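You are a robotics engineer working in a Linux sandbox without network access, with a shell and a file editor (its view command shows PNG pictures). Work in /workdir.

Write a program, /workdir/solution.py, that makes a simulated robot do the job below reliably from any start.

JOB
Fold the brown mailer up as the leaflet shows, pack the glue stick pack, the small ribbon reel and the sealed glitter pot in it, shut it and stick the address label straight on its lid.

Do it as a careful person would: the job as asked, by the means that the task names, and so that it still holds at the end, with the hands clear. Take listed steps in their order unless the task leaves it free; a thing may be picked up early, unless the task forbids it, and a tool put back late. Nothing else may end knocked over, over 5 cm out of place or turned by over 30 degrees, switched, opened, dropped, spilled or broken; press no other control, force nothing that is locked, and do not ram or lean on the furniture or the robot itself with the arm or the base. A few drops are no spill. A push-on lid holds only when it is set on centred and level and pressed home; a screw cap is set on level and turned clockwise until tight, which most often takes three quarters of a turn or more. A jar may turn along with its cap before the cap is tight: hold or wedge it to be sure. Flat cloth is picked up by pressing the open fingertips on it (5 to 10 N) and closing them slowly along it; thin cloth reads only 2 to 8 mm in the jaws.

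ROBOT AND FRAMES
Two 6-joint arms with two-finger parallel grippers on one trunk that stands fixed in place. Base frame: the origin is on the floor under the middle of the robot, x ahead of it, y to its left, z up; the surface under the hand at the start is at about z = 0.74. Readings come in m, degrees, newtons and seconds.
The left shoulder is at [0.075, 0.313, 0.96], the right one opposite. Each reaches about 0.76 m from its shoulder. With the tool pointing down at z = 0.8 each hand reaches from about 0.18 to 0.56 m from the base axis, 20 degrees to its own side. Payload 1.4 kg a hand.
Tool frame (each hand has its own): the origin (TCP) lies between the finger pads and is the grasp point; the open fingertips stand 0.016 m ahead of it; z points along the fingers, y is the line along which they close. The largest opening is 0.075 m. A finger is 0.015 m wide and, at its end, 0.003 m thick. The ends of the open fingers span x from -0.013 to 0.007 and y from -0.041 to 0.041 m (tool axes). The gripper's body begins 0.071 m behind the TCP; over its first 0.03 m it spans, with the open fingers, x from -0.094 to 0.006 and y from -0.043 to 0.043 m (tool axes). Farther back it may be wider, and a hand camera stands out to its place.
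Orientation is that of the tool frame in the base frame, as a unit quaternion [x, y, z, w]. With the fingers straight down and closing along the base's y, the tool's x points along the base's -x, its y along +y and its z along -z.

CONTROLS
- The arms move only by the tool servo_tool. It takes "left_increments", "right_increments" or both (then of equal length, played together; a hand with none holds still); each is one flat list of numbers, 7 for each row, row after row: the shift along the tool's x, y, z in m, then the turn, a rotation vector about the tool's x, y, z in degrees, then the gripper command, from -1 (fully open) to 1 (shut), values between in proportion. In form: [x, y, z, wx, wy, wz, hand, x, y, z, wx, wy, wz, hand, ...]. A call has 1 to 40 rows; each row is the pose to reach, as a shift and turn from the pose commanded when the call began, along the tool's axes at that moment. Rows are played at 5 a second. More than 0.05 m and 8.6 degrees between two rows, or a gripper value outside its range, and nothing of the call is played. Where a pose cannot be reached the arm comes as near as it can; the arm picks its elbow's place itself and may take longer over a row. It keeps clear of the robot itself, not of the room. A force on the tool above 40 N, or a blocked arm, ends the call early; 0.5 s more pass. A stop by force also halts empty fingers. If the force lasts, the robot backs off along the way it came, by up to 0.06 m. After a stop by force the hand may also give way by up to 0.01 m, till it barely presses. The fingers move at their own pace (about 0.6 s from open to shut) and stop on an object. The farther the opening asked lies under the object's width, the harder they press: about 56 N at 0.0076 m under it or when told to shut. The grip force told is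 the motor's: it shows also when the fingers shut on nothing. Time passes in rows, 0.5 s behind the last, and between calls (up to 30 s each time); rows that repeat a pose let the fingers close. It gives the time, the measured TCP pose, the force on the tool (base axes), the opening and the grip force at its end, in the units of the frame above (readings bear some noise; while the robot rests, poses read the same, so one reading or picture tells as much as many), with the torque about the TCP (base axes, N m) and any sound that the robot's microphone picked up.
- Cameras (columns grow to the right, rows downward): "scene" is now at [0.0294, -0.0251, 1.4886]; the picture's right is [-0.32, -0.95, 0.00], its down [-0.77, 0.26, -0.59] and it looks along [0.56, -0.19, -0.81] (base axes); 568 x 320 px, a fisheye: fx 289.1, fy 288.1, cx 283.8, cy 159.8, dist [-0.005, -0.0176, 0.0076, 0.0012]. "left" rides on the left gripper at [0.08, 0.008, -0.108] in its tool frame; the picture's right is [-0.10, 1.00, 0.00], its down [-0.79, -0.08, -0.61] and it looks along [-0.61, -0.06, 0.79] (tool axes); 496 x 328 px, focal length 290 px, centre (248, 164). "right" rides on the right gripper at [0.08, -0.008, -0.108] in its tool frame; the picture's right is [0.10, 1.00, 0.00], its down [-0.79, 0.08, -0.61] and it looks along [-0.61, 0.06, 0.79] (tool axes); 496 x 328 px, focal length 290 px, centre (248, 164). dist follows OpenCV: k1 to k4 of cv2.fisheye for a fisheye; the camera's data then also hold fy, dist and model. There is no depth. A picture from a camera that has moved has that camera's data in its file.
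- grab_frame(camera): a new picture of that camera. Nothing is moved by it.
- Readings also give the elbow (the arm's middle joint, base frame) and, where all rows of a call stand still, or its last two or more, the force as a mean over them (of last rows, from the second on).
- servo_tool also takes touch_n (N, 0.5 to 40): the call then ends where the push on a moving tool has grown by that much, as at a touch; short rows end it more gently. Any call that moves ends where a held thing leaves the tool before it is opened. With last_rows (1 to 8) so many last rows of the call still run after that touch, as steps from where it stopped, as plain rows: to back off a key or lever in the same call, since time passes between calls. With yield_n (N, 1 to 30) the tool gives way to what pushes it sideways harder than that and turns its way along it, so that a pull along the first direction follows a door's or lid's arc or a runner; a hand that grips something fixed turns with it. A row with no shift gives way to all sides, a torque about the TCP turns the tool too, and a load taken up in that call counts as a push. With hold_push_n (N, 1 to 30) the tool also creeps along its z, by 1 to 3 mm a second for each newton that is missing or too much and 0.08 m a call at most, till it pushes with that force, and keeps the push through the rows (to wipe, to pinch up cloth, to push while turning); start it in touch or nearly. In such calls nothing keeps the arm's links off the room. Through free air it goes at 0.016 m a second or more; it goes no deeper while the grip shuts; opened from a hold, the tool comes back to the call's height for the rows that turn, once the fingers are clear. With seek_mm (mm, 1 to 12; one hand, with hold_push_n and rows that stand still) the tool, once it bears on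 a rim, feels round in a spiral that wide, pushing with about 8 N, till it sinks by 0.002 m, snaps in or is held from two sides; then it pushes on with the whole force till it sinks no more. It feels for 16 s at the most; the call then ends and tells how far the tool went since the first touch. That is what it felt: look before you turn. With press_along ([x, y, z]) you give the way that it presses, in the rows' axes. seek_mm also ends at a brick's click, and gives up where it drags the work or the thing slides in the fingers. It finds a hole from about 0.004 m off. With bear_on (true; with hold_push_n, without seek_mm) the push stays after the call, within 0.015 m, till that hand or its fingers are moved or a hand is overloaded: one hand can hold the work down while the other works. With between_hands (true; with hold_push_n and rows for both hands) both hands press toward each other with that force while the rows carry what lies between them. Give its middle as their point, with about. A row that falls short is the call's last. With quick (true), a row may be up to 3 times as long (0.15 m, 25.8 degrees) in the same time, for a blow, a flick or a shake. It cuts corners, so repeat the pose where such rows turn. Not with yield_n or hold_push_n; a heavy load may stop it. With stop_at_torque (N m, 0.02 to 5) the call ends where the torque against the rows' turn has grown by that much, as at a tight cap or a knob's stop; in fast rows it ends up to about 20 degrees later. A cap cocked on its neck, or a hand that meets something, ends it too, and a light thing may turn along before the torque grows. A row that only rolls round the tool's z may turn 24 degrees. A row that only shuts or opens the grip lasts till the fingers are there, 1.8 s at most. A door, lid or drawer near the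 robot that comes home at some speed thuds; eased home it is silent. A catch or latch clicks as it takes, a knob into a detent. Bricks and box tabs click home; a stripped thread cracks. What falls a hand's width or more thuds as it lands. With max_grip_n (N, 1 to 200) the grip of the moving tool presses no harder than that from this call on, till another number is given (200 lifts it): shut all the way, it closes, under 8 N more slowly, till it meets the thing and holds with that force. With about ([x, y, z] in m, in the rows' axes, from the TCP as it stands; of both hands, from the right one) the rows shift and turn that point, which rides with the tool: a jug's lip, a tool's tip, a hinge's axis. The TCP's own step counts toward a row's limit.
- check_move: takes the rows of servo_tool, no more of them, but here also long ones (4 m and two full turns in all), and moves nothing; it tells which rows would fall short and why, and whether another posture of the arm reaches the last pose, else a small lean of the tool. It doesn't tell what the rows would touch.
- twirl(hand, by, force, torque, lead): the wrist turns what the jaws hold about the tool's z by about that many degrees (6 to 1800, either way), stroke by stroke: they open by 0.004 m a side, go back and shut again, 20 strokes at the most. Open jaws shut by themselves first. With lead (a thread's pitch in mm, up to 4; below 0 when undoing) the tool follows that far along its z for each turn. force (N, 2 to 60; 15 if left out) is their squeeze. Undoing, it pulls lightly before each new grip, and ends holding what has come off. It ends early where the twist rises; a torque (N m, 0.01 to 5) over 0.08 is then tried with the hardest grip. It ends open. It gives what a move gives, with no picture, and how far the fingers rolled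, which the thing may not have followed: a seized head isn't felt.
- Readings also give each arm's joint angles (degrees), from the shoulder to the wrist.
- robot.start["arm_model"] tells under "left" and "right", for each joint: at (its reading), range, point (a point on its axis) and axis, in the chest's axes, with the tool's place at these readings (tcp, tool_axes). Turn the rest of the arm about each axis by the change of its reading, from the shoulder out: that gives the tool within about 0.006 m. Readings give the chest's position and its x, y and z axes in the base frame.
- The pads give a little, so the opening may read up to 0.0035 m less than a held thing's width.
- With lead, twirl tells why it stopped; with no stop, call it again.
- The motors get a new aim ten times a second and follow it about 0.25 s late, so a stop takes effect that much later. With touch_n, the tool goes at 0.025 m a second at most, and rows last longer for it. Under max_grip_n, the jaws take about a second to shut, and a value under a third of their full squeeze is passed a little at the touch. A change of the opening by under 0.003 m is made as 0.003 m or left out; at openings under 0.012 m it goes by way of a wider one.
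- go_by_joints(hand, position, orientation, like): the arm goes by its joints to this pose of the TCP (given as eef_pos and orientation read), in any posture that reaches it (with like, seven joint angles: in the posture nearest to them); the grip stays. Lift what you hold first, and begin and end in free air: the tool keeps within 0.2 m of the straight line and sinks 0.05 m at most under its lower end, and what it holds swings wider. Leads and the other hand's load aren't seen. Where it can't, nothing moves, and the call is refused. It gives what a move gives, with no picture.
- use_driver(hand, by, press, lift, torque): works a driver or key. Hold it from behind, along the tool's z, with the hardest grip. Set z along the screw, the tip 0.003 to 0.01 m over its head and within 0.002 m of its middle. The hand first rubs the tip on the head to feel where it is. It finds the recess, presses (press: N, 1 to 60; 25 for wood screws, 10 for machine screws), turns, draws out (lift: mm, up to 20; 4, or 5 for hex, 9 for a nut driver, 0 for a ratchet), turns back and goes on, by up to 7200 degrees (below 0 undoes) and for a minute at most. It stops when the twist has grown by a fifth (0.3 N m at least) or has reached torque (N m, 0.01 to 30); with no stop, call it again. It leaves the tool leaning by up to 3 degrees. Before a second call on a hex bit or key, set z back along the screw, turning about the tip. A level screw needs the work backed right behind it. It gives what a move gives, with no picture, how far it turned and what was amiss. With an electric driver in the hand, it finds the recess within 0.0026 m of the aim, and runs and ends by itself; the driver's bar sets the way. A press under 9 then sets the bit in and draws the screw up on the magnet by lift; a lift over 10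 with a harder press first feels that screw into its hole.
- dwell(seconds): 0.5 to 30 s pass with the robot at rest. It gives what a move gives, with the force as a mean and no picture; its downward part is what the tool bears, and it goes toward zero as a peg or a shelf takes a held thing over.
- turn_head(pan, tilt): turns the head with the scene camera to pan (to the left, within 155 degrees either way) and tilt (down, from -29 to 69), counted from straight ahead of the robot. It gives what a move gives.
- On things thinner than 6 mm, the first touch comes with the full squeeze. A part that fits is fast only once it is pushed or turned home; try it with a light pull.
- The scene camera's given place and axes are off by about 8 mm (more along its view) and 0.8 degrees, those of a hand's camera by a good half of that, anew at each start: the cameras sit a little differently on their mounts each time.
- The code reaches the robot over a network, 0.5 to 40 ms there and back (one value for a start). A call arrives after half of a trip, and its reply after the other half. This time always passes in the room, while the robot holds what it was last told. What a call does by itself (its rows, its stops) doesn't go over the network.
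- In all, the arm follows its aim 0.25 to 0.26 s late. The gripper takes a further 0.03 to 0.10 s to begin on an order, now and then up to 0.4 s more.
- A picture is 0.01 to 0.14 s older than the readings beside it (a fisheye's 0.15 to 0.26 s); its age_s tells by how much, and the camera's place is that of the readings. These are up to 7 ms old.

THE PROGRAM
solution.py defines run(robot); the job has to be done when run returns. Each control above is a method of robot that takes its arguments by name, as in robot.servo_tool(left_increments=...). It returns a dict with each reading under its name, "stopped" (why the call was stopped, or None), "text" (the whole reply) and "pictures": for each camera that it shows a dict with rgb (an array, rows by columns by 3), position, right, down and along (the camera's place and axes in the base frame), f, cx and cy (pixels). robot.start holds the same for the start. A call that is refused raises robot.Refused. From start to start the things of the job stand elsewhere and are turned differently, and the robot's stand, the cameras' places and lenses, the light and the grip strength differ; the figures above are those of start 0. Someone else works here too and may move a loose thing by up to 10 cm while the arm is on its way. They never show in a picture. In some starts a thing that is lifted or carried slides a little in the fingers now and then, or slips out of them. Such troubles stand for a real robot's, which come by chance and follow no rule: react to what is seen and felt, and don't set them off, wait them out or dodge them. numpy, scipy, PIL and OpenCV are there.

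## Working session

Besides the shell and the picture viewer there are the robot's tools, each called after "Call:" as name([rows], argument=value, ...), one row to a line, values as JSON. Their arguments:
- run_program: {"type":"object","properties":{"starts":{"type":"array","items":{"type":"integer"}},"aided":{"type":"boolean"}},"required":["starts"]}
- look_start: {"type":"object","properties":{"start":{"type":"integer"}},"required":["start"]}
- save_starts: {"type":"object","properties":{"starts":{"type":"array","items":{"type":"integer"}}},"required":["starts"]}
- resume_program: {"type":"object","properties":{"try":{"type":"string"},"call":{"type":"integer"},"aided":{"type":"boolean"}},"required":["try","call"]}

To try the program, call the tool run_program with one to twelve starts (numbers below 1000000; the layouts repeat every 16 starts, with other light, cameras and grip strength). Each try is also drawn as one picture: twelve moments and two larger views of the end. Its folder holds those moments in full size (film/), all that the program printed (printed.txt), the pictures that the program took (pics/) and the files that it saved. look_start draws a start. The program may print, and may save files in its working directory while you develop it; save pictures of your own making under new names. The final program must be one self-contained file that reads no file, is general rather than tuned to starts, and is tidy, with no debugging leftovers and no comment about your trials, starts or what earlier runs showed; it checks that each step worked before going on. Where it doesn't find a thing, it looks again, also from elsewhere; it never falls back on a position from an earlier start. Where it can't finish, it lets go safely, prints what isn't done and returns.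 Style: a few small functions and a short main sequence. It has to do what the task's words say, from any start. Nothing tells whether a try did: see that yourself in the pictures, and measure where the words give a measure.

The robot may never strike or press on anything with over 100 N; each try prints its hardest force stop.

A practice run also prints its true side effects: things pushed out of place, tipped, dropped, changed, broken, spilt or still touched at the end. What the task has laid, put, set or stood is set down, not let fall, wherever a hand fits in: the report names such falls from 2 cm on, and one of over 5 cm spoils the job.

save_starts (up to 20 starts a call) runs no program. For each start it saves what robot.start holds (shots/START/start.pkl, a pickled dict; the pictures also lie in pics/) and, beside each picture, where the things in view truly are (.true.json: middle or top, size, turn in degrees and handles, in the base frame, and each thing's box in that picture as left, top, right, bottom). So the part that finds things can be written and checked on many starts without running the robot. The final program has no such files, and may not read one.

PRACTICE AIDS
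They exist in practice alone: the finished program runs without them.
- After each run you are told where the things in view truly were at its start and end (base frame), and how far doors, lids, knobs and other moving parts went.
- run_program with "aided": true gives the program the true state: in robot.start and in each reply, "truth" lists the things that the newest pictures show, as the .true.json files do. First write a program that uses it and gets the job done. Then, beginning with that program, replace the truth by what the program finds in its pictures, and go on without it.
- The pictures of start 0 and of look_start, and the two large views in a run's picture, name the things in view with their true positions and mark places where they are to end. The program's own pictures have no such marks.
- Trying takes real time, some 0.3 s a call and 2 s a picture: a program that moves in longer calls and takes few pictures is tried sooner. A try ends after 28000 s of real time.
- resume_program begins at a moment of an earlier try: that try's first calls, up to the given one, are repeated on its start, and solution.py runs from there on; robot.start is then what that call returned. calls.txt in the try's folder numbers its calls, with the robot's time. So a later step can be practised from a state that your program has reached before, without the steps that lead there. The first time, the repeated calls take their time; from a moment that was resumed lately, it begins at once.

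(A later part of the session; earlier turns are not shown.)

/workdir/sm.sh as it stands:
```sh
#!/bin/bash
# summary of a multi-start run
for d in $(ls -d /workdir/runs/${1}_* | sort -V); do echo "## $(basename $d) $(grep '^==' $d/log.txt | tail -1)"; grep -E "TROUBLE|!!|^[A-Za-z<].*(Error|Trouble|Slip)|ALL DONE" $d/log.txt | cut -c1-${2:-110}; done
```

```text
truly, at the start (base frame, m): brown mailer middle [0.392, -0.023, 0.741], turned 8.0 degrees; glue stick pack middle [0.285, 0.384, 0.761], turned 71.0 degrees; brown mailer inside top [0.392, -0.019, 0.743], turned 8.0 degrees; small ribbon reel middle [0.352, 0.276, 0.764], turned -121.0 degrees; sealed glitter pot middle [0.372, 0.421, 0.765], turned -106.0 degrees; address label middle [0.322, -0.377, 0.815], turned -59.0 degrees; brown mailer left outer wall middle [0.279, -0.039, 0.741], turned to -0.0 degrees (shut 90.0, open 0.0); brown mailer left wall top middle [0.249, -0.043, 0.741], turned to -0.0 degrees (shut 90.0, open 0.0); brown mailer left inner wall middle [0.22, -0.047, 0.741], turned to -0.0 degrees (shut 90.0, open 0.0); brown mailer left back ear middle [0.276, 0.038, 0.741], turned to 0.0 degrees (shut 90.0, open 0.0); brown mailer left front ear middle [0.297, -0.114, 0.741], turned to -0.0 degrees (shut 90.0, open 0.0); brown mailer tuck flap middle [0.361, 0.202, 0.741], turned to -0.0 degrees (shut 90.0, open 0.0); order parts board middle [0.388, 0.352, 0.746], turned -79.0 degrees; brown mailer back wall middle [0.382, 0.054, 0.741], turned to -0.0 degrees (shut 90.0, open 0.0); brown mailer front wall middle [0.403, -0.1, 0.741], turned to 0.0 degrees (shut 90.0, open 0.0); brown mailer left lid wing middle [0.276, 0.117, 0.741], turned to 0.0 degrees (shut 90.0, open 0.0)
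truly, at the end (base frame, m): brown mailer inside top [0.411, -0.027, 0.743], turned -84.0 degrees; address label middle [0.417, -0.047, 0.842], turned -85.0 degrees; brown mailer lid middle [0.407, -0.027, 0.792], turned to 91.5 degrees (shut 90.0, open 0.0); brown mailer right wall top middle [0.416, -0.112, 0.795], turned to 89.4 degrees (shut 90.0, open 0.0); brown mailer right lid wing middle [0.416, -0.104, 0.773], turned to 88.8 degrees (shut 90.0, open 0.0); brown mailer tuck flap middle [0.358, -0.033, 0.767], turned to 88.0 degrees (shut 90.0, open 0.0); brown mailer front wall middle [0.355, -0.033, 0.768], turned to 89.3 degrees (shut 90.0, open 0.0); brown mailer right inner wall middle [0.416, -0.108, 0.769], turned to 89.8 degrees (shut 90.0, open 0.0); brown mailer right outer wall middle [0.416, -0.115, 0.768], turned to 89.5 degrees (shut 90.0, open 0.0); brown mailer back wall middle [0.457, -0.022, 0.768], turned to 91.2 degrees (shut 90.0, open 0.0); brown mailer left wall top middle [0.397, 0.057, 0.794], turned to 94.9 degrees (shut 90.0, open 0.0); brown mailer left outer wall middle [0.397, 0.061, 0.768], turned to 89.5 degrees (shut 90.0, open 0.0); label feeder middle [0.361, -0.354, 0.777], turned -59.0 degrees; order leaflet middle [0.748, 0.05, 0.873], turned -89.0 degrees; order parts board middle [0.389, 0.352, 0.746], turned -79.0 degrees
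truly, parts that move: brown mailer left outer wall turns from 90 (shut) to 0 (open) degrees: -0 at the start, -0.1 to 90.5 on the way, 89.5 at the end; brown mailer left wall top turns from 90 (shut) to 0 (open) degrees: -0 at the start, -0.1 to 99.3 on the way, 94.9 at the end; brown mailer left inner wall turns from 90 (shut) to 0 (open) degrees: -0 at the start, -0 to 112.2 on the way, 84.3 at the end; brown mailer left back ear turns from 90 (shut) to 0 (open) degrees: 0 at the start, -46.7 to 151.1 on the way, 89.4 at the end; brown mailer left front ear turns from 90 (shut) to 0 (open) degrees: -0 at the start, -23.4 to 165.2 on the way, 89.4 at the end; brown mailer tuck flap turns from 90 (shut) to 0 (open) degrees: -0 at the start, -3.2 to 131.1 on the way, 88 at the end; brown mailer back wall turns from 90 (shut) to 0 (open) degrees: -0 at the start, -0.1 to 151.4 on the way, 91.2 at the end; brown mailer front wall turns from 90 (shut) to 0 (open) degrees: 0 at the start, 0 to 144.7 on the way, 89.3 at the end

start 5: the program ran to its end; ended at 668 s after 314 calls; force stops 1, the hardest at 40 N; side effects: none; picture: runs/096_start5/film.png
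truly, at the start (base frame, m): brown mailer middle [0.433, -0.063, 0.741], turned 133.0 degrees; glue stick pack middle [0.402, 0.225, 0.761], turned -56.0 degrees; brown mailer inside top [0.43, -0.065, 0.743], turned 133.0 degrees; small ribbon reel middle [0.309, 0.156, 0.761], turned -132.0 degrees; sealed glitter pot middle [0.333, 0.304, 0.765], turned -148.0 degrees; address label middle [0.361, -0.404, 0.815], turned -75.0 degrees; brown mailer lid middle [0.321, -0.168, 0.741], turned to -0.0 degrees (shut 90.0, open 0.0); brown mailer right lid wing middle [0.254, -0.099, 0.741], turned to 0.0 degrees (shut 90.0, open 0.0); brown mailer right inner wall middle [0.314, 0.064, 0.741], turned to -0.0 degrees (shut 90.0, open 0.0); brown mailer back wall middle [0.376, -0.116, 0.741], turned to -0.0 degrees (shut 90.0, open 0.0); brown mailer tuck flap middle [0.268, -0.218, 0.741], turned to -0.0 degrees (shut 90.0, open 0.0); brown mailer right wall top middle [0.334, 0.043, 0.741], turned to -0.0 degrees (shut 90.0, open 0.0); brown mailer right back ear middle [0.304, -0.037, 0.741], turned to 0.0 degrees (shut 90.0, open 0.0); order parts board middle [0.359, 0.231, 0.746], turned -113.0 degrees; brown mailer right outer wall middle [0.355, 0.021, 0.741], turned to -0.0 degrees (shut 90.0, open 0.0); brown mailer right front ear middle [0.416, 0.068, 0.741], turned to -0.0 degrees (shut 90.0, open 0.0)
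truly, at the end (base frame, m): brown mailer middle [0.463, -0.099, 0.741], turned -101.0 degrees; glue stick pack middle [0.39, 0.224, 0.761], turned -60.0 degrees; brown mailer inside top [0.467, -0.1, 0.743], turned -101.0 degrees; small ribbon reel middle [0.296, 0.155, 0.76], turned -123.0 degrees; sealed glitter pot middle [0.327, 0.307, 0.765], turned -151.0 degrees; address label middle [0.362, -0.404, 0.815], turned -76.0 degrees; brown mailer back wall middle [0.514, -0.108, 0.768], turned to 89.4 degrees (shut 90.0, open 0.0); brown mailer front wall middle [0.412, -0.09, 0.768], turned to 90.3 degrees (shut 90.0, open 0.0); brown mailer left inner wall middle [0.478, -0.019, 0.769], turned to 91.0 degrees (shut 90.0, open 0.0); brown mailer left outer wall middle [0.479, -0.012, 0.768], turned to 89.5 degrees (shut 90.0, open 0.0); brown mailer right inner wall middle [0.448, -0.179, 0.769], turned to 91.4 degrees (shut 90.0, open 0.0); brown mailer left wall top middle [0.479, -0.015, 0.795], turned to 88.2 degrees (shut 90.0, open 0.0); brown mailer lid middle [0.515, -0.109, 0.844], turned to -0.1 degrees (shut 90.0, open 0.0); brown mailer right outer wall middle [0.447, -0.186, 0.768], turned to 89.5 degrees (shut 90.0, open 0.0); brown mailer right wall top middle [0.447, -0.183, 0.795], turned to 87.9 degrees (shut 90.0, open 0.0); brown mailer left lid wing middle [0.532, -0.014, 0.845], turned to 0.0 degrees (shut 90.0, open 0.0)
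truly, parts that move: brown mailer lid turns from 90 (shut) to 0 (open) degrees: -0 at the start, -9.7 to 2.5 on the way, -0.1 at the end; brown mailer right lid wing turns from 90 (shut) to 0 (open) degrees: 0 at the start, 0 to 10.1 on the way, 1.2 at the end; brown mailer right inner wall turns from 90 (shut) to 0 (open) degrees: -0 at the start, -0 to 111.5 on the way, 91.4 at the end; brown mailer back wall turns from 90 (shut) to 0 (open) degrees: -0 at the start, -0 to 150.9 on the way, 89.4 at the end; brown mailer tuck flap turns from 90 (shut) to 0 (open) degrees: -0 at the start, -10.7 to 0.7 on the way, -1.3 at the end; brown mailer right wall top turns from 90 (shut) to 0 (open) degrees: -0 at the start, -0 to 98.5 on the way, 87.9 at the end; brown mailer right back ear turns from 90 (shut) to 0 (open) degrees: 0 at the start, -44.8 to 154.3 on the way, 89.4 at the end; brown mailer right outer wall turns from 90 (shut) to 0 (open) degrees: -0 at the start, -0.1 to 90.5 on the way, 89.5 at the end

start 6: the program ran to its end; ended at 857 s after 422 calls; force stops 1, the hardest at 40 N; side effects: none; picture: runs/096_start6/film.png
truly, at the start (base frame, m): brown mailer middle [0.35, 0.024, 0.741], turned -157.0 degrees; glue stick pack middle [0.328, 0.304, 0.76], turned -124.0 degrees; brown mailer inside top [0.351, 0.02, 0.743], turned -157.0 degrees; small ribbon reel middle [0.437, 0.34, 0.764], turned 0.0 degrees; sealed glitter pot middle [0.318, 0.482, 0.76], turned -146.0 degrees; address label middle [0.319, -0.298, 0.815], turned -94.0 degrees; brown mailer right outer wall middle [0.244, -0.021, 0.741], turned to -0.0 degrees (shut 90.0, open 0.0); brown mailer right wall top middle [0.216, -0.033, 0.741], turned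 to -0.0 degrees (shut 90.0, open 0.0); brown mailer right back ear middle [0.281, -0.089, 0.741], turned to 0.0 degrees (shut 90.0, open 0.0); brown mailer right inner wall middle [0.19, -0.044, 0.741], turned to -0.0 degrees (shut 90.0, open 0.0); brown mailer right front ear middle [0.221, 0.052, 0.741], turned to -0.0 degrees (shut 90.0, open 0.0); brown mailer back wall middle [0.38, -0.048, 0.741], turned to -0.0 degrees (shut 90.0, open 0.0); brown mailer front wall middle [0.319, 0.095, 0.741], turned to 0.0 degrees (shut 90.0, open 0.0); brown mailer right lid wing middle [0.322, -0.157, 0.741], turned to 0.0 degrees (shut 90.0, open 0.0); order parts board middle [0.401, 0.399, 0.746], turned -83.0 degrees; brown mailer lid middle [0.41, -0.119, 0.741], turned to -0.0 degrees (shut 90.0, open 0.0)
truly, at the end (base frame, m): address label middle [0.319, -0.298, 0.815], turned -94.0 degrees; label feeder middle [0.364, -0.301, 0.777], turned -94.0 degrees; brown mailer left wall top middle [0.414, 0.093, 0.794], turned to 94.8 degrees (shut 90.0, open 0.0); brown mailer left outer wall middle [0.414, 0.097, 0.768], turned to 89.5 degrees (shut 90.0, open 0.0); brown mailer left lid wing middle [0.415, 0.085, 0.773], turned to 90.3 degrees (shut 90.0, open 0.0); order parts board middle [0.401, 0.399, 0.746], turned -83.0 degrees; brown mailer front wall middle [0.367, 0.006, 0.768], turned to 89.3 degrees (shut 90.0, open 0.0); brown mailer lid middle [0.419, 0.008, 0.792], turned to 91.3 degrees (shut 90.0, open 0.0); brown mailer right wall top middle [0.423, -0.077, 0.794], turned to 90.8 degrees (shut 90.0, open 0.0); brown mailer right outer wall middle [0.423, -0.08, 0.768], turned to 89.5 degrees (shut 90.0, open 0.0); brown mailer right inner wall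 middle [0.422, -0.073, 0.769], turned to 88.4 degrees (shut 90.0, open 0.0)
truly, parts that move: brown mailer right outer wall turns from 90 (shut) to 0 (open) degrees: -0 at the start, -0.1 to 90.5 on the way, 89.5 at the end; brown mailer right wall top turns from 90 (shut) to 0 (open) degrees: -0 at the start, -0 to 98.8 on the way, 90.8 at the end; brown mailer right back ear turns from 90 (shut) to 0 (open) degrees: 0 at the start, -33 to 153.2 on the way, 89.4 at the end; brown mailer right inner wall turns from 90 (shut) to 0 (open) degrees: -0 at the start, -0 to 110.2 on the way, 88.4 at the end; brown mailer right front ear turns from 90 (shut) to 0 (open) degrees: -0 at the start, -25.9 to 165.8 on the way, 89.4 at the end; brown mailer back wall turns from 90 (shut) to 0 (open) degrees: -0 at the start, -0 to 148 on the way, 91.2 at the end; brown mailer front wall turns from 90 (shut) to 0 (open) degrees: 0 at the start, 0 to 145.6 on the way, 89.3 at the end; brown mailer right lid wing turns from 90 (shut) to 0 (open) degrees: 0 at the start, 0 to 172 on the way, 88.8 at the end

start 7: the program ran to its end; ended at 871 s after 431 calls; force stops 0; side effects: order label feed is still touched; order label is still touched; picture: runs/096_start7/film.png
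truly, at the start (base frame, m): brown mailer middle [0.453, -0.046, 0.741], turned 117.0 degrees; glue stick pack middle [0.464, 0.342, 0.761], turned 144.0 degrees; brown mailer inside top [0.449, -0.048, 0.743], turned 117.0 degrees; small ribbon reel middle [0.378, 0.214, 0.76], turned -48.0 degrees; sealed glitter pot middle [0.355, 0.373, 0.765], turned 120.0 degrees; address label middle [0.41, -0.413, 0.815], turned -74.0 degrees; brown mailer lid middle [0.316, -0.117, 0.741], turned to -0.0 degrees (shut 90.0, open 0.0); brown mailer tuck flap middle [0.251, -0.15, 0.741], turned to -0.0 degrees (shut 90.0, open 0.0); brown mailer back wall middle [0.383, -0.082, 0.741], turned to -0.0 degrees (shut 90.0, open 0.0); brown mailer right lid wing middle [0.271, -0.032, 0.741], turned to 0.0 degrees (shut 90.0, open 0.0); brown mailer left lid wing middle [0.359, -0.203, 0.741], turned to 0.0 degrees (shut 90.0, open 0.0); brown mailer right back ear middle [0.336, 0.014, 0.741], turned to 0.0 degrees (shut 90.0, open 0.0); brown mailer left back ear middle [0.434, -0.177, 0.741], turned to 0.0 degrees (shut 90.0, open 0.0); brown mailer right outer wall middle [0.401, 0.056, 0.741], turned to -0.0 degrees (shut 90.0, open 0.0); brown mailer left outer wall middle [0.505, -0.149, 0.741], turned to -0.0 degrees (shut 90.0, open 0.0); brown mailer right inner wall middle [0.374, 0.108, 0.741], turned to 0.0 degrees (shut 90.0, open 0.0)
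truly, at the end (base frame, m): address label middle [0.459, -0.135, 0.839], turned -116.0 degrees; brown mailer right wall top middle [0.455, -0.127, 0.795], turned to 87.9 degrees (shut 90.0, open 0.0); brown mailer right lid wing middle [0.453, -0.119, 0.773], turned to 89.1 degrees (shut 90.0, open 0.0); brown mailer right inner wall middle [0.454, -0.123, 0.769], turned to 91.3 degrees (shut 90.0, open 0.0); brown mailer right outer wall middle [0.456, -0.13, 0.768], turned to 89.5 degrees (shut 90.0, open 0.0); label feeder middle [0.485, -0.199, 0.802], turned -139.0 degrees; brown mailer lid middle [0.431, -0.045, 0.792], turned to 91.2 degrees (shut 90.0, open 0.0); brown mailer tuck flap middle [0.384, -0.059, 0.767], turned to 88.3 degrees (shut 90.0, open 0.0); brown mailer front wall middle [0.381, -0.06, 0.768], turned to 89.3 degrees (shut 90.0, open 0.0); brown mailer back wall middle [0.479, -0.03, 0.768], turned to 91.2 degrees (shut 90.0, open 0.0); brown mailer left wall top middle [0.406, 0.037, 0.794], turned to 94.8 degrees (shut 90.0, open 0.0); brown mailer left outer wall middle [0.405, 0.04, 0.768], turned to 89.5 degrees (shut 90.0, open 0.0); order leaflet middle [0.788, 0.027, 0.873], turned -74.0 degrees; order parts board middle [0.414, 0.307, 0.746], turned -88.0 degrees
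truly, parts that move: brown mailer lid turns from 90 (shut) to 0 (open) degrees: -0 at the start, -66 to 91.5 on the way, 91.2 at the end; brown mailer tuck flap turns from 90 (shut) to 0 (open) degrees: -0 at the start, -1 to 140.7 on the way, 88.3 at the end; brown mailer back wall turns from 90 (shut) to 0 (open) degrees: -0 at the start, -0 to 149 on the way, 91.2 at the end; brown mailer right lid wing turns from 90 (shut) to 0 (open) degrees: 0 at the start, 0 to 172 on the way, 89.1 at the end; brown mailer left lid wing turns from 90 (shut) to 0 (open) degrees: 0 at the start, 0 to 172 on the way, 90.5 at the end; brown mailer right back ear turns from 90 (shut) to 0 (open) degrees: 0 at the start, -37.1 to 154.8 on the way, 89.4 at the end; brown mailer left back ear turns from 90 (shut) to 0 (open) degrees: 0 at the start, -37.1 to 150.6 on the way, 89.4 at the end; brown mailer right outer wall turns from 90 (shut) to 0 (open) degrees: -0 at the start, -0.1 to 90.5 on the way, 89.5 at the end

start 8: the program ran to its end; ended at 812 s after 409 calls; force stops 0; side effects: order parts1 is still touched; picture: runs/096_start8/film.png
truly, at the start (base frame, m): brown mailer middle [0.435, -0.078, 0.741], turned -104.0 degrees; glue stick pack middle [0.566, 0.317, 0.761], turned -85.0 degrees; brown mailer inside top [0.438, -0.078, 0.743], turned -104.0 degrees; small ribbon reel middle [0.447, 0.254, 0.764], turned -3.0 degrees; sealed glitter pot middle [0.425, 0.342, 0.765], turned -71.0 degrees; address label middle [0.511, -0.366, 0.815], turned -82.0 degrees; brown mailer right front ear middle [0.334, -0.163, 0.741], turned to -0.0 degrees (shut 90.0, open 0.0); brown mailer front wall middle [0.359, -0.059, 0.741], turned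 to 0.0 degrees (shut 90.0, open 0.0); brown mailer right outer wall middle [0.407, -0.189, 0.741], turned to -0.0 degrees (shut 90.0, open 0.0); brown mailer right wall top middle [0.399, -0.218, 0.741], turned to -0.0 degrees (shut 90.0, open 0.0); brown mailer right inner wall middle [0.392, -0.246, 0.741], turned to -0.0 degrees (shut 90.0, open 0.0); brown mailer left front ear middle [0.386, 0.045, 0.741], turned to -0.0 degrees (shut 90.0, open 0.0); brown mailer right back ear middle [0.483, -0.2, 0.741], turned to 0.0 degrees (shut 90.0, open 0.0); brown mailer back wall middle [0.51, -0.097, 0.741], turned to -0.0 degrees (shut 90.0, open 0.0); brown mailer left outer wall middle [0.463, 0.034, 0.741], turned to -0.0 degrees (shut 90.0, open 0.0); brown mailer left wall top middle [0.47, 0.063, 0.741], turned to -0.0 degrees (shut 90.0, open 0.0)
truly, at the end (base frame, m): brown mailer middle [0.407, -0.036, 0.741], turned -91.0 degrees; glue stick pack middle [0.566, 0.317, 0.761], turned -85.0 degrees; brown mailer inside top [0.411, -0.036, 0.743], turned -91.0 degrees; small ribbon reel middle [0.447, 0.254, 0.764], turned -3.0 degrees; sealed glitter pot middle [0.425, 0.342, 0.765], turned -71.0 degrees; address label middle [0.511, -0.366, 0.815], turned -82.0 degrees; order parts board middle [0.453, 0.322, 0.746], turned -98.0 degrees; brown mailer right wall top middle [0.406, -0.121, 0.794], turned to 91.1 degrees (shut 90.0, open 0.0); brown mailer left lid wing middle [0.477, 0.04, 0.846], turned to 91.7 degrees (shut 90.0, open 0.0); brown mailer left outer wall middle [0.408, 0.053, 0.768], turned to 89.5 degrees (shut 90.0, open 0.0); brown mailer right lid wing middle [0.475, -0.111, 0.846], turned to 97.4 degrees (shut 90.0, open 0.0);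 brown mailer left wall top middle [0.408, 0.05, 0.794], turned to 94.2 degrees (shut 90.0, open 0.0); brown mailer right outer wall middle [0.406, -0.124, 0.768], turned to 89.5 degrees (shut 90.0, open 0.0); brown mailer left inner wall middle [0.408, 0.046, 0.768], turned to 85.0 degrees (shut 90.0, open 0.0); brown mailer right inner wall middle [0.406, -0.117, 0.769], turned to 88.1 degrees (shut 90.0, open 0.0); brown mailer front wall middle [0.356, -0.035, 0.768], turned to 89.9 degrees (shut 90.0, open 0.0)
truly, parts that move: brown mailer right front ear turns from 90 (shut) to 0 (open) degrees: -0 at the start, -30.3 to 163 on the way, 89.4 at the end; brown mailer front wall turns from 90 (shut) to 0 (open) degrees: 0 at the start, -0.6 to 147.4 on the way, 89.9 at the end; brown mailer right outer wall turns from 90 (shut) to 0 (open) degrees: -0 at the start, -14 to 90.5 on the way, 89.5 at the end; brown mailer right wall top turns from 90 (shut) to 0 (open) degrees: -0 at the start, -1.5 to 99.1 on the way, 91.1 at the end; brown mailer right inner wall turns from 90 (shut) to 0 (open) degrees: -0 at the start, -1.5 to 112.7 on the way, 88.1 at the end; brown mailer left front ear turns from 90 (shut) to 0 (open) degrees: -0 at the start, -30.3 to 165.2 on the way, 89.4 at the end; brown mailer right back ear turns from 90 (shut) to 0 (open) degrees: 0 at the start, -69.9 to 157 on the way, 89.4 at the end; brown mailer back wall turns from 90 (shut) to 0 (open) degrees: -0 at the start, -0 to 158.3 on the way, 89.3 at the end

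start 9: the program ran to its end; ended at 846 s after 416 calls; force stops 0; side effects: none; picture: runs/096_start9/film.png
truly, at the start (base frame, m): brown mailer middle [0.428, 0.02, 0.741], turned -122.0 degrees; glue stick pack middle [0.567, 0.437, 0.757], turned -169.0 degrees; brown mailer inside top [0.431, 0.018, 0.743], turned -122.0 degrees; small ribbon reel middle [0.495, 0.286, 0.764], turned 36.0 degrees; sealed glitter pot middle [0.448, 0.405, 0.765], turned 146.0 degrees; address label middle [0.488, -0.289, 0.815], turned -122.0 degrees; label feeder middle [0.527, -0.314, 0.777], turned -122.0 degrees; brown mailer right inner wall middle [0.336, -0.128, 0.741], turned to -0.0 degrees (shut 90.0, open 0.0); brown mailer right wall top middle [0.351, -0.103, 0.741], turned to -0.0 degrees (shut 90.0, open 0.0); order parts board middle [0.49, 0.346, 0.746], turned -90.0 degrees; brown mailer right back ear middle [0.436, -0.112, 0.741], turned to 0.0 degrees (shut 90.0, open 0.0); brown mailer right outer wall middle [0.367, -0.078, 0.741], turned to -0.0 degrees (shut 90.0, open 0.0); brown mailer right lid wing middle [0.509, -0.144, 0.741], turned to 0.0 degrees (shut 90.0, open 0.0); brown mailer right front ear middle [0.306, -0.031, 0.741], turned to -0.0 degrees (shut 90.0, open 0.0)
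truly, at the end (base frame, m): address label middle [0.41, -0.005, 0.794], turned -86.0 degrees; brown mailer left wall top middle [0.401, 0.098, 0.794], turned to 94.8 degrees (shut 90.0, open 0.0); brown mailer right wall top middle [0.416, -0.071, 0.795], turned to 86.4 degrees (shut 90.0, open 0.0); brown mailer left outer wall middle [0.4, 0.102, 0.768], turned to 89.5 degrees (shut 90.0, open 0.0); brown mailer left lid wing middle [0.402, 0.09, 0.773], turned to 90.3 degrees (shut 90.0, open 0.0); brown mailer left inner wall middle [0.401, 0.095, 0.768], turned to 84.4 degrees (shut 90.0, open 0.0); brown mailer right outer wall middle [0.417, -0.075, 0.768], turned to 89.5 degrees (shut 90.0, open 0.0); brown mailer right lid wing middle [0.416, -0.063, 0.773], turned to 88.8 degrees (shut 90.0, open 0.0); brown mailer right inner wall middle [0.416, -0.068, 0.769], turned to 92.9 degrees (shut 90.0, open 0.0); brown mailer front wall middle [0.357, 0.009, 0.768], turned to 89.2 degrees (shut 90.0, open 0.0); brown mailer lid middle [0.409, 0.014, 0.792], turned to 91.4 degrees (shut 90.0, open 0.0); order parts board middle [0.49, 0.346, 0.746], turned -90.0 degrees; label feeder middle [0.527, -0.314, 0.777], turned -122.0 degrees
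truly, parts that move: brown mailer right inner wall turns from 90 (shut) to 0 (open) degrees: -0 at the start, -0 to 112.1 on the way, 92.9 at the end; brown mailer right wall top turns from 90 (shut) to 0 (open) degrees: -0 at the start, -0.1 to 98.3 on the way, 86.4 at the end; brown mailer right back ear turns from 90 (shut) to 0 (open) degrees: 0 at the start, -42.5 to 154 on the way, 89.4 at the end; brown mailer right outer wall turns from 90 (shut) to 0 (open) degrees: -0 at the start, -0.1 to 90.5 on the way, 89.5 at the end; brown mailer right lid wing turns from 90 (shut) to 0 (open) degrees: 0 at the start, 0 to 172 on the way, 88.8 at the end; brown mailer right front ear turns from 90 (shut) to 0 (open) degrees: -0 at the start, -28.4 to 162.3 on the way, 89.4 at the end; brown mailer back wall turns from 90 (shut) to 0 (open) degrees: -0 at the start, -0 to 150.3 on the way, 91.2 at the end; brown mailer front wall turns from 90 (shut) to 0 (open) degrees: 0 at the start, 0 to 147 on the way, 89.2 at the end

start 10: the program ran to its end; ended at 751 s after 365 calls; force stops 0; side effects: none; picture: runs/096_start10/film.png
truly, at the start (base frame, m): brown mailer middle [0.334, -0.08, 0.741], turned -132.0 degrees; glue stick pack middle [0.442, 0.246, 0.761], turned -96.0 degrees; brown mailer inside top [0.337, -0.083, 0.743], turned -132.0 degrees; small ribbon reel middle [0.218, 0.183, 0.76], turned 42.0 degrees; sealed glitter pot middle [0.372, 0.235, 0.765], turned -140.0 degrees; address label middle [0.312, -0.443, 0.815], turned -110.0 degrees; brown mailer right outer wall middle [0.257, -0.166, 0.741], turned to -0.0 degrees (shut 90.0, open 0.0); brown mailer right back ear middle [0.32, -0.211, 0.741], turned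 to 0.0 degrees (shut 90.0, open 0.0); brown mailer right wall top middle [0.238, -0.189, 0.741], turned to -0.0 degrees (shut 90.0, open 0.0); brown mailer right inner wall middle [0.218, -0.21, 0.741], turned to -0.0 degrees (shut 90.0, open 0.0); brown mailer back wall middle [0.392, -0.132, 0.741], turned to -0.0 degrees (shut 90.0, open 0.0); brown mailer right front ear middle [0.205, -0.11, 0.741], turned to -0.0 degrees (shut 90.0, open 0.0); brown mailer front wall middle [0.276, -0.029, 0.741], turned to 0.0 degrees (shut 90.0, open 0.0); brown mailer right lid wing middle [0.386, -0.255, 0.741], turned to 0.0 degrees (shut 90.0, open 0.0); brown mailer lid middle [0.449, -0.183, 0.741], turned to -0.0 degrees (shut 90.0, open 0.0); brown mailer left back ear middle [0.462, -0.051, 0.741], turned to 0.0 degrees (shut 90.0, open 0.0)
truly, at the end (base frame, m): brown mailer middle [0.419, -0.073, 0.742], turned -90.0 degrees; glue stick pack middle [0.442, 0.246, 0.761], turned -96.0 degrees; brown mailer inside top [0.423, -0.073, 0.743], turned -90.0 degrees; small ribbon reel middle [0.218, 0.183, 0.76], turned 42.0 degrees; sealed glitter pot middle [0.372, 0.235, 0.765], turned -140.0 degrees; address label middle [0.312, -0.443, 0.815], turned -110.0 degrees; order parts board middle [0.357, 0.254, 0.746], turned -96.0 degrees; brown mailer left wall top middle [0.419, 0.012, 0.794], turned to 95.0 degrees (shut 90.0, open 0.0); brown mailer left outer wall middle [0.419, 0.015, 0.768], turned to 89.5 degrees (shut 90.0, open 0.0); brown mailer left lid wing middle [0.489, 0.004, 0.846], turned to 89.4 degrees (shut 90.0, open 0.0); brown mailer left inner wall middle [0.419, 0.008, 0.768], turned to 84.2 degrees (shut 90.0, open 0.0); label feeder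 middle [0.355, -0.459, 0.777], turned -110.0 degrees; brown mailer right wall top middle [0.419, -0.158, 0.795], turned to 84.4 degrees (shut 90.0, open 0.0); brown mailer right lid wing middle [0.488, -0.15, 0.846], turned to 90.8 degrees (shut 90.0, open 0.0); brown mailer right outer wall middle [0.419, -0.162, 0.768], turned to 89.5 degrees (shut 90.0, open 0.0); brown mailer right inner wall middle [0.419, -0.155, 0.769], turned to 94.7 degrees (shut 90.0, open 0.0)
truly, parts that move: brown mailer right outer wall turns from 90 (shut) to 0 (open) degrees: -0 at the start, -0.1 to 90.4 on the way, 89.5 at the end; brown mailer right back ear turns from 90 (shut) to 0 (open) degrees: 0 at the start, -30 to 149.1 on the way, 89.4 at the end; brown mailer right wall top turns from 90 (shut) to 0 (open) degrees: -0 at the start, -0 to 93.7 on the way, 84.4 at the end; brown mailer right inner wall turns from 90 (shut) to 0 (open) degrees: -0 at the start, -0 to 113.3 on the way, 94.7 at the end; brown mailer back wall turns from 90 (shut) to 0 (open) degrees: -0 at the start, -0 to 147.3 on the way, 89.1 at the end; brown mailer right front ear turns from 90 (shut) to 0 (open) degrees: -0 at the start, -21 to 160.7 on the way, 89.4 at the end; brown mailer front wall turns from 90 (shut) to 0 (open) degrees: 0 at the start, 0 to 143.8 on the way, 89.8 at the end; brown mailer right lid wing turns from 90 (shut) to 0 (open) degrees: 0 at the start, 0 to 172 on the way, 90.8 at the end

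start 11: the program ran to its end; ended at 1067 s after 526 calls; force stops 2, the hardest at 41 N; side effects: none; picture: runs/096_start11/film.png
truly, at the start (base frame, m): brown mailer middle [0.447, -0.06, 0.741], turned 43.0 degrees; glue stick pack middle [0.493, 0.396, 0.754], turned 174.0 degrees; brown mailer inside top [0.445, -0.057, 0.743], turned 43.0 degrees; small ribbon reel middle [0.292, 0.367, 0.761], turned -98.0 degrees; sealed glitter pot middle [0.489, 0.279, 0.765], turned 4.0 degrees; address label middle [0.387, -0.323, 0.815], turned -59.0 degrees; order parts board middle [0.393, 0.284, 0.746], turned -86.0 degrees; brown mailer right lid wing middle [0.41, 0.119, 0.741], turned to 0.0 degrees (shut 90.0, open 0.0); brown mailer tuck flap middle [0.291, 0.105, 0.741], turned to -0.0 degrees (shut 90.0, open 0.0); brown mailer lid middle [0.341, 0.052, 0.741], turned to -0.0 degrees (shut 90.0, open 0.0); brown mailer right back ear middle [0.473, 0.07, 0.741], turned to 0.0 degrees (shut 90.0, open 0.0); label feeder middle [0.426, -0.299, 0.777], turned -59.0 degrees; brown mailer back wall middle [0.394, -0.003, 0.741], turned to -0.0 degrees (shut 90.0, open 0.0); brown mailer left lid wing middle [0.271, -0.013, 0.741], turned to 0.0 degrees (shut 90.0, open 0.0); brown mailer right outer wall middle [0.531, 0.019, 0.741], turned to -0.0 degrees (shut 90.0, open 0.0); brown mailer right wall top middle [0.553, 0.04, 0.741], turned to -0.0 degrees (shut 90.0, open 0.0)
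truly, at the end (base frame, m): address label middle [0.463, -0.024, 0.795], turned -88.0 degrees; label feeder middle [0.423, -0.302, 0.777], turned -57.0 degrees; order parts board middle [0.392, 0.285, 0.746], turned -86.0 degrees; brown mailer left wall top middle [0.459, 0.1, 0.794], turned to 94.8 degrees (shut 90.0, open 0.0); brown mailer right wall top middle [0.46, -0.071, 0.795], turned to 81.2 degrees (shut 90.0, open 0.0); brown mailer left outer wall middle [0.459, 0.103, 0.768], turned to 89.5 degrees (shut 90.0, open 0.0); brown mailer left lid wing middle [0.459, 0.09, 0.774], turned to 94.4 degrees (shut 90.0, open 0.0); brown mailer left inner wall middle [0.459, 0.096, 0.768], turned to 84.4 degrees (shut 90.0, open 0.0); brown mailer right outer wall middle [0.46, -0.074, 0.768], turned to 89.5 degrees (shut 90.0, open 0.0); brown mailer right lid wing middle [0.46, -0.063, 0.774], turned to 88.8 degrees (shut 90.0, open 0.0); brown mailer right inner wall middle [0.46, -0.067, 0.77], turned to 98.0 degrees (shut 90.0, open 0.0); brown mailer front wall middle [0.407, 0.014, 0.768], turned to 89.3 degrees (shut 90.0, open 0.0); brown mailer tuck flap middle [0.41, 0.014, 0.769], turned to 89.2 degrees (shut 90.0, open 0.0); brown mailer lid middle [0.46, 0.014, 0.793], turned to 90.3 degrees (shut 90.0, open 0.0)
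truly, parts that move: brown mailer right lid wing turns from 90 (shut) to 0 (open) degrees: 0 at the start, 0 to 172 on the way, 88.8 at the end; brown mailer tuck flap turns from 90 (shut) to 0 (open) degrees: -0 at the start, -3.6 to 137.7 on the way, 89.2 at the end; brown mailer lid turns from 90 (shut) to 0 (open) degrees: -0 at the start, -73.1 to 91.5 on the way, 90.3 at the end; brown mailer right back ear turns from 90 (shut) to 0 (open) degrees: 0 at the start, -46.1 to 158.7 on the way, 89.4 at the end; brown mailer back wall turns from 90 (shut) to 0 (open) degrees: -0 at the start, -0 to 151.2 on the way, 91.1 at the end; brown mailer left lid wing turns from 90 (shut) to 0 (open) degrees: 0 at the start, 0 to 172 on the way, 94.4 at the end; brown mailer right outer wall turns from 90 (shut) to 0 (open) degrees: -0 at the start, -0.1 to 90.5 on the way, 89.5 at the end; brown mailer right wall top turns from 90 (shut) to 0 (open) degrees: -0 at the start, -0 to 83.4 on the way, 81.2 at the end

start 12: the program ran to its end; ended at 950 s after 480 calls; force stops 0; side effects: none; picture: runs/096_start12/film.png
truly, at the start (base frame, m): brown mailer middle [0.41, -0.102, 0.741], turned -108.0 degrees; glue stick pack middle [0.448, 0.138, 0.754], turned -11.0 degrees; brown mailer inside top [0.414, -0.103, 0.743], turned -108.0 degrees; small ribbon reel middle [0.347, 0.259, 0.76], turned -1.0 degrees; sealed glitter pot middle [0.562, 0.225, 0.765], turned 119.0 degrees; address label middle [0.428, -0.39, 0.815], turned -118.0 degrees; brown mailer right front ear middle [0.304, -0.18, 0.741], turned to -0.0 degrees (shut 90.0, open 0.0); brown mailer front wall middle [0.336, -0.078, 0.741], turned to 0.0 degrees (shut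 90.0, open 0.0); brown mailer right outer wall middle [0.374, -0.211, 0.741], turned to -0.0 degrees (shut 90.0, open 0.0); brown mailer left front ear middle [0.371, 0.024, 0.741], turned to -0.0 degrees (shut 90.0, open 0.0); brown mailer right wall top middle [0.365, -0.24, 0.741], turned to -0.0 degrees (shut 90.0, open 0.0); brown mailer right inner wall middle [0.355, -0.267, 0.741], turned to -0.0 degrees (shut 90.0, open 0.0); brown mailer left inner wall middle [0.465, 0.063, 0.741], turned to -0.0 degrees (shut 90.0, open 0.0); brown mailer left wall top middle [0.456, 0.035, 0.741], turned to -0.0 degrees (shut 90.0, open 0.0); brown mailer left outer wall middle [0.446, 0.007, 0.741], turned to -0.0 degrees (shut 90.0, open 0.0); brown mailer right back ear middle [0.449, -0.228, 0.741], turned to 0.0 degrees (shut 90.0, open 0.0)
truly, at the end (base frame, m): address label middle [0.406, -0.115, 0.794], turned -82.0 degrees; brown mailer left wall top middle [0.391, -0.009, 0.794], turned to 94.8 degrees (shut 90.0, open 0.0); brown mailer right wall top middle [0.413, -0.178, 0.794], turned to 91.5 degrees (shut 90.0, open 0.0); brown mailer left outer wall middle [0.391, -0.005, 0.768], turned to 89.5 degrees (shut 90.0, open 0.0); brown mailer left lid wing middle [0.393, -0.016, 0.773], turned to 89.0 degrees (shut 90.0, open 0.0); brown mailer left inner wall middle [0.392, -0.013, 0.768], turned to 84.4 degrees (shut 90.0, open 0.0); brown mailer right outer wall middle [0.414, -0.181, 0.768], turned to 89.5 degrees (shut 90.0, open 0.0); brown mailer right lid wing middle [0.413, -0.17, 0.773], turned to 88.8 degrees (shut 90.0, open 0.0); brown mailer right inner wall middle [0.413, -0.174, 0.769], turned to 87.8 degrees (shut 90.0, open 0.0);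 label feeder middle [0.469, -0.411, 0.777], turned -118.0 degrees; brown mailer front wall middle [0.351, -0.1, 0.768], turned to 89.3 degrees (shut 90.0, open 0.0); brown mailer lid middle [0.403, -0.093, 0.792], turned to 91.5 degrees (shut 90.0, open 0.0); order parts board middle [0.485, 0.239, 0.746], turned -107.0 degrees
truly, parts that move: brown mailer right front ear turns from 90 (shut) to 0 (open) degrees: -0 at the start, -22.9 to 162.1 on the way, 89.4 at the end; brown mailer front wall turns from 90 (shut) to 0 (open) degrees: 0 at the start, 0 to 144.5 on the way, 89.3 at the end; brown mailer right outer wall turns from 90 (shut) to 0 (open) degrees: -0 at the start, -0.1 to 90.5 on the way, 89.5 at the end; brown mailer left front ear turns from 90 (shut) to 0 (open) degrees: -0 at the start, -22.9 to 158.5 on the way, 89.4 at the end; brown mailer right wall top turns from 90 (shut) to 0 (open) degrees: -0 at the start, -0 to 98.5 on the way, 91.5 at the end; brown mailer right inner wall turns from 90 (shut) to 0 (open) degrees: -0 at the start, -0 to 112.8 on the way, 87.8 at the end; brown mailer left inner wall turns from 90 (shut) to 0 (open) degrees: -0 at the start, -0 to 113.6 on the way, 84.4 at the end; brown mailer left wall top turns from 90 (shut) to 0 (open) degrees: -0 at the start, -0.1 to 99.1 on the way, 94.8 at the end
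```

```bash
cd /workdir; ./sm.sh 096 130
```

```text
## 096_start0 == s15: call 350, t=0 s, real 1505 s
   TROUBLE the glitter pot was missed
   TROUBLE the glitter pot was missed
<run_path>.Trouble: the glitter pot was missed
## 096_start1 == s17: call 390, t=0 s, real 1742 s
   !! a move ended early: stopped in row 8 (right hand): the held thing left the tool; the commanded pose is now the measured one 
   TROUBLE a move ended early: stopped in row 8 (right hand): the held thing left the tool; the commanded pose is now the measured
   TROUBLE the label is no longer there
   TROUBLE the label is not in the hand
<run_path>.Trouble: the label is no longer there
## 096_start2 == s10: call 272, t=0 s, real 1270 s
   !! a move ended early: stopped in row 11 (left hand): the arm was blocked; the commanded pose is now the measured one {'left': 
   !! a move ended early: stopped in row 11 (left hand): the arm was blocked; the commanded pose is now the measured one {'right':
   TROUBLE a move ended early: stopped in row 11 (left hand): the arm was blocked; the commanded pose is now the measured one
   TROUBLE the right wing did not stay bent
   TROUBLE the right wing did not stay bent
<run_path>.Trouble: the right wing did not stay bent
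## 096_start4 == s17: call 464, t=0 s, real 2053 s
   !! a move ended early: out of reach {'left': [34, 8]}
   TROUBLE a move ended early: out of reach
   !! a move ended early: out of reach {'left': [34, 7]}
   TROUBLE a move ended early: out of reach
   TROUBLE the lid did not stay bent
   TROUBLE the label is no longer there
   TROUBLE the label is no longer there
<run_path>.Trouble: the label is not in the hand
## 096_start5 == s10: call 298, t=0 s, real 1324 s
   !! a move ended early: stopped in row 12 (left hand): the arm was blocked; the commanded pose is now the measured one {'left': 
   !! a move ended early: stopped in row 12 (left hand): the arm was blocked; the commanded pose is now the measured one {'right':
   TROUBLE a move ended early: stopped in row 12 (left hand): the arm was blocked; the commanded pose is now the measured one
   !! a move ended early: stopped in row 16 (left hand): the arm was blocked (hand on something outside); the commanded pose is no
   TROUBLE a move ended early: stopped in row 16 (left hand): the arm was blocked (hand on something outside); the commanded pose 
   !! a move ended early: stopped in row 15 (left hand): the arm was blocked (hand on something outside); the commanded pose is no
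   TROUBLE a move ended early: stopped in row 15 (left hand): the arm was blocked (hand on something outside); the commanded pose 
   !! a move ended early: stopped in row 13 (left hand): the arm was blocked (hand on something outside); the commanded pose is no
<run_path>.Trouble: a move ended early: stopped in row 13 (left hand): the arm was blocked (hand on something outside); the comman
## 096_start6 == s17: call 401, t=0 s, real 1677 s
   TROUBLE the glitter pot slipped out
   !! a move ended early: out of reach {'right': [18]}
   TROUBLE a move ended early: out of reach
   !! a move ended early: out of reach {'right': [18]}
   TROUBLE a move ended early: out of reach
   !! a move ended early: out of reach {'right': [18]}
<run_path>.Trouble: a move ended early: out of reach
## 096_start7 == s17: call 390, t=0 s, real 1701 s
   TROUBLE the label is no longer there
   TROUBLE the label is no longer there
<run_path>.Trouble: the label is not in the hand
## 096_start8 == s13: call 370, t=0 s, real 1580 s
   TROUBLE the right wing did not stay bent
   TROUBLE the right wing did not stay bent
   TROUBLE a finger landed on the glue stick pack
   TROUBLE a finger landed on the glue stick pack
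<run_path>.Trouble: a finger landed on the glue stick pack
## 096_start9 == s18: call 416, t=0 s, real 1784 s
ALL DONE
## 096_start10 == s13: call 333, t=0 s, real 1473 s
   !! a move ended early: stopped in row 9 (right hand): the held thing left the tool; the commanded pose is now the measured one 
   TROUBLE a move ended early: stopped in row 9 (right hand): the held thing left the tool; the commanded pose is now the measured
   TROUBLE the glue stick pack is no longer there
   TROUBLE the glue stick pack is no longer there
<run_path>.Trouble: the glue stick pack is no longer there
## 096_start11 == s18: call 526, t=0 s, real 2325 s
   !! a move ended early: stopped in row 32 (right hand): the force on the tool passed its limit at 40 N (the readings are from af
   TROUBLE a move ended early: stopped in row 32 (right hand): the force on the tool passed its limit at 40 N (the readings are fr
   !! a move ended early: stopped in row 26 (right hand): the force on the tool passed its limit at 41 N (the readings are from af
   TROUBLE a move ended early: stopped in row 26 (right hand): the force on the tool passed its limit at 41 N (the readings are fr
   TROUBLE the left wing did not stay bent
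   TROUBLE the lid did not stay bent
ALL DONE
## 096_start12 == s18: call 480, t=0 s, real 2001 s
   TROUBLE the left wing did not stay bent
   TROUBLE the lid did not stay bent
ALL DONE
```

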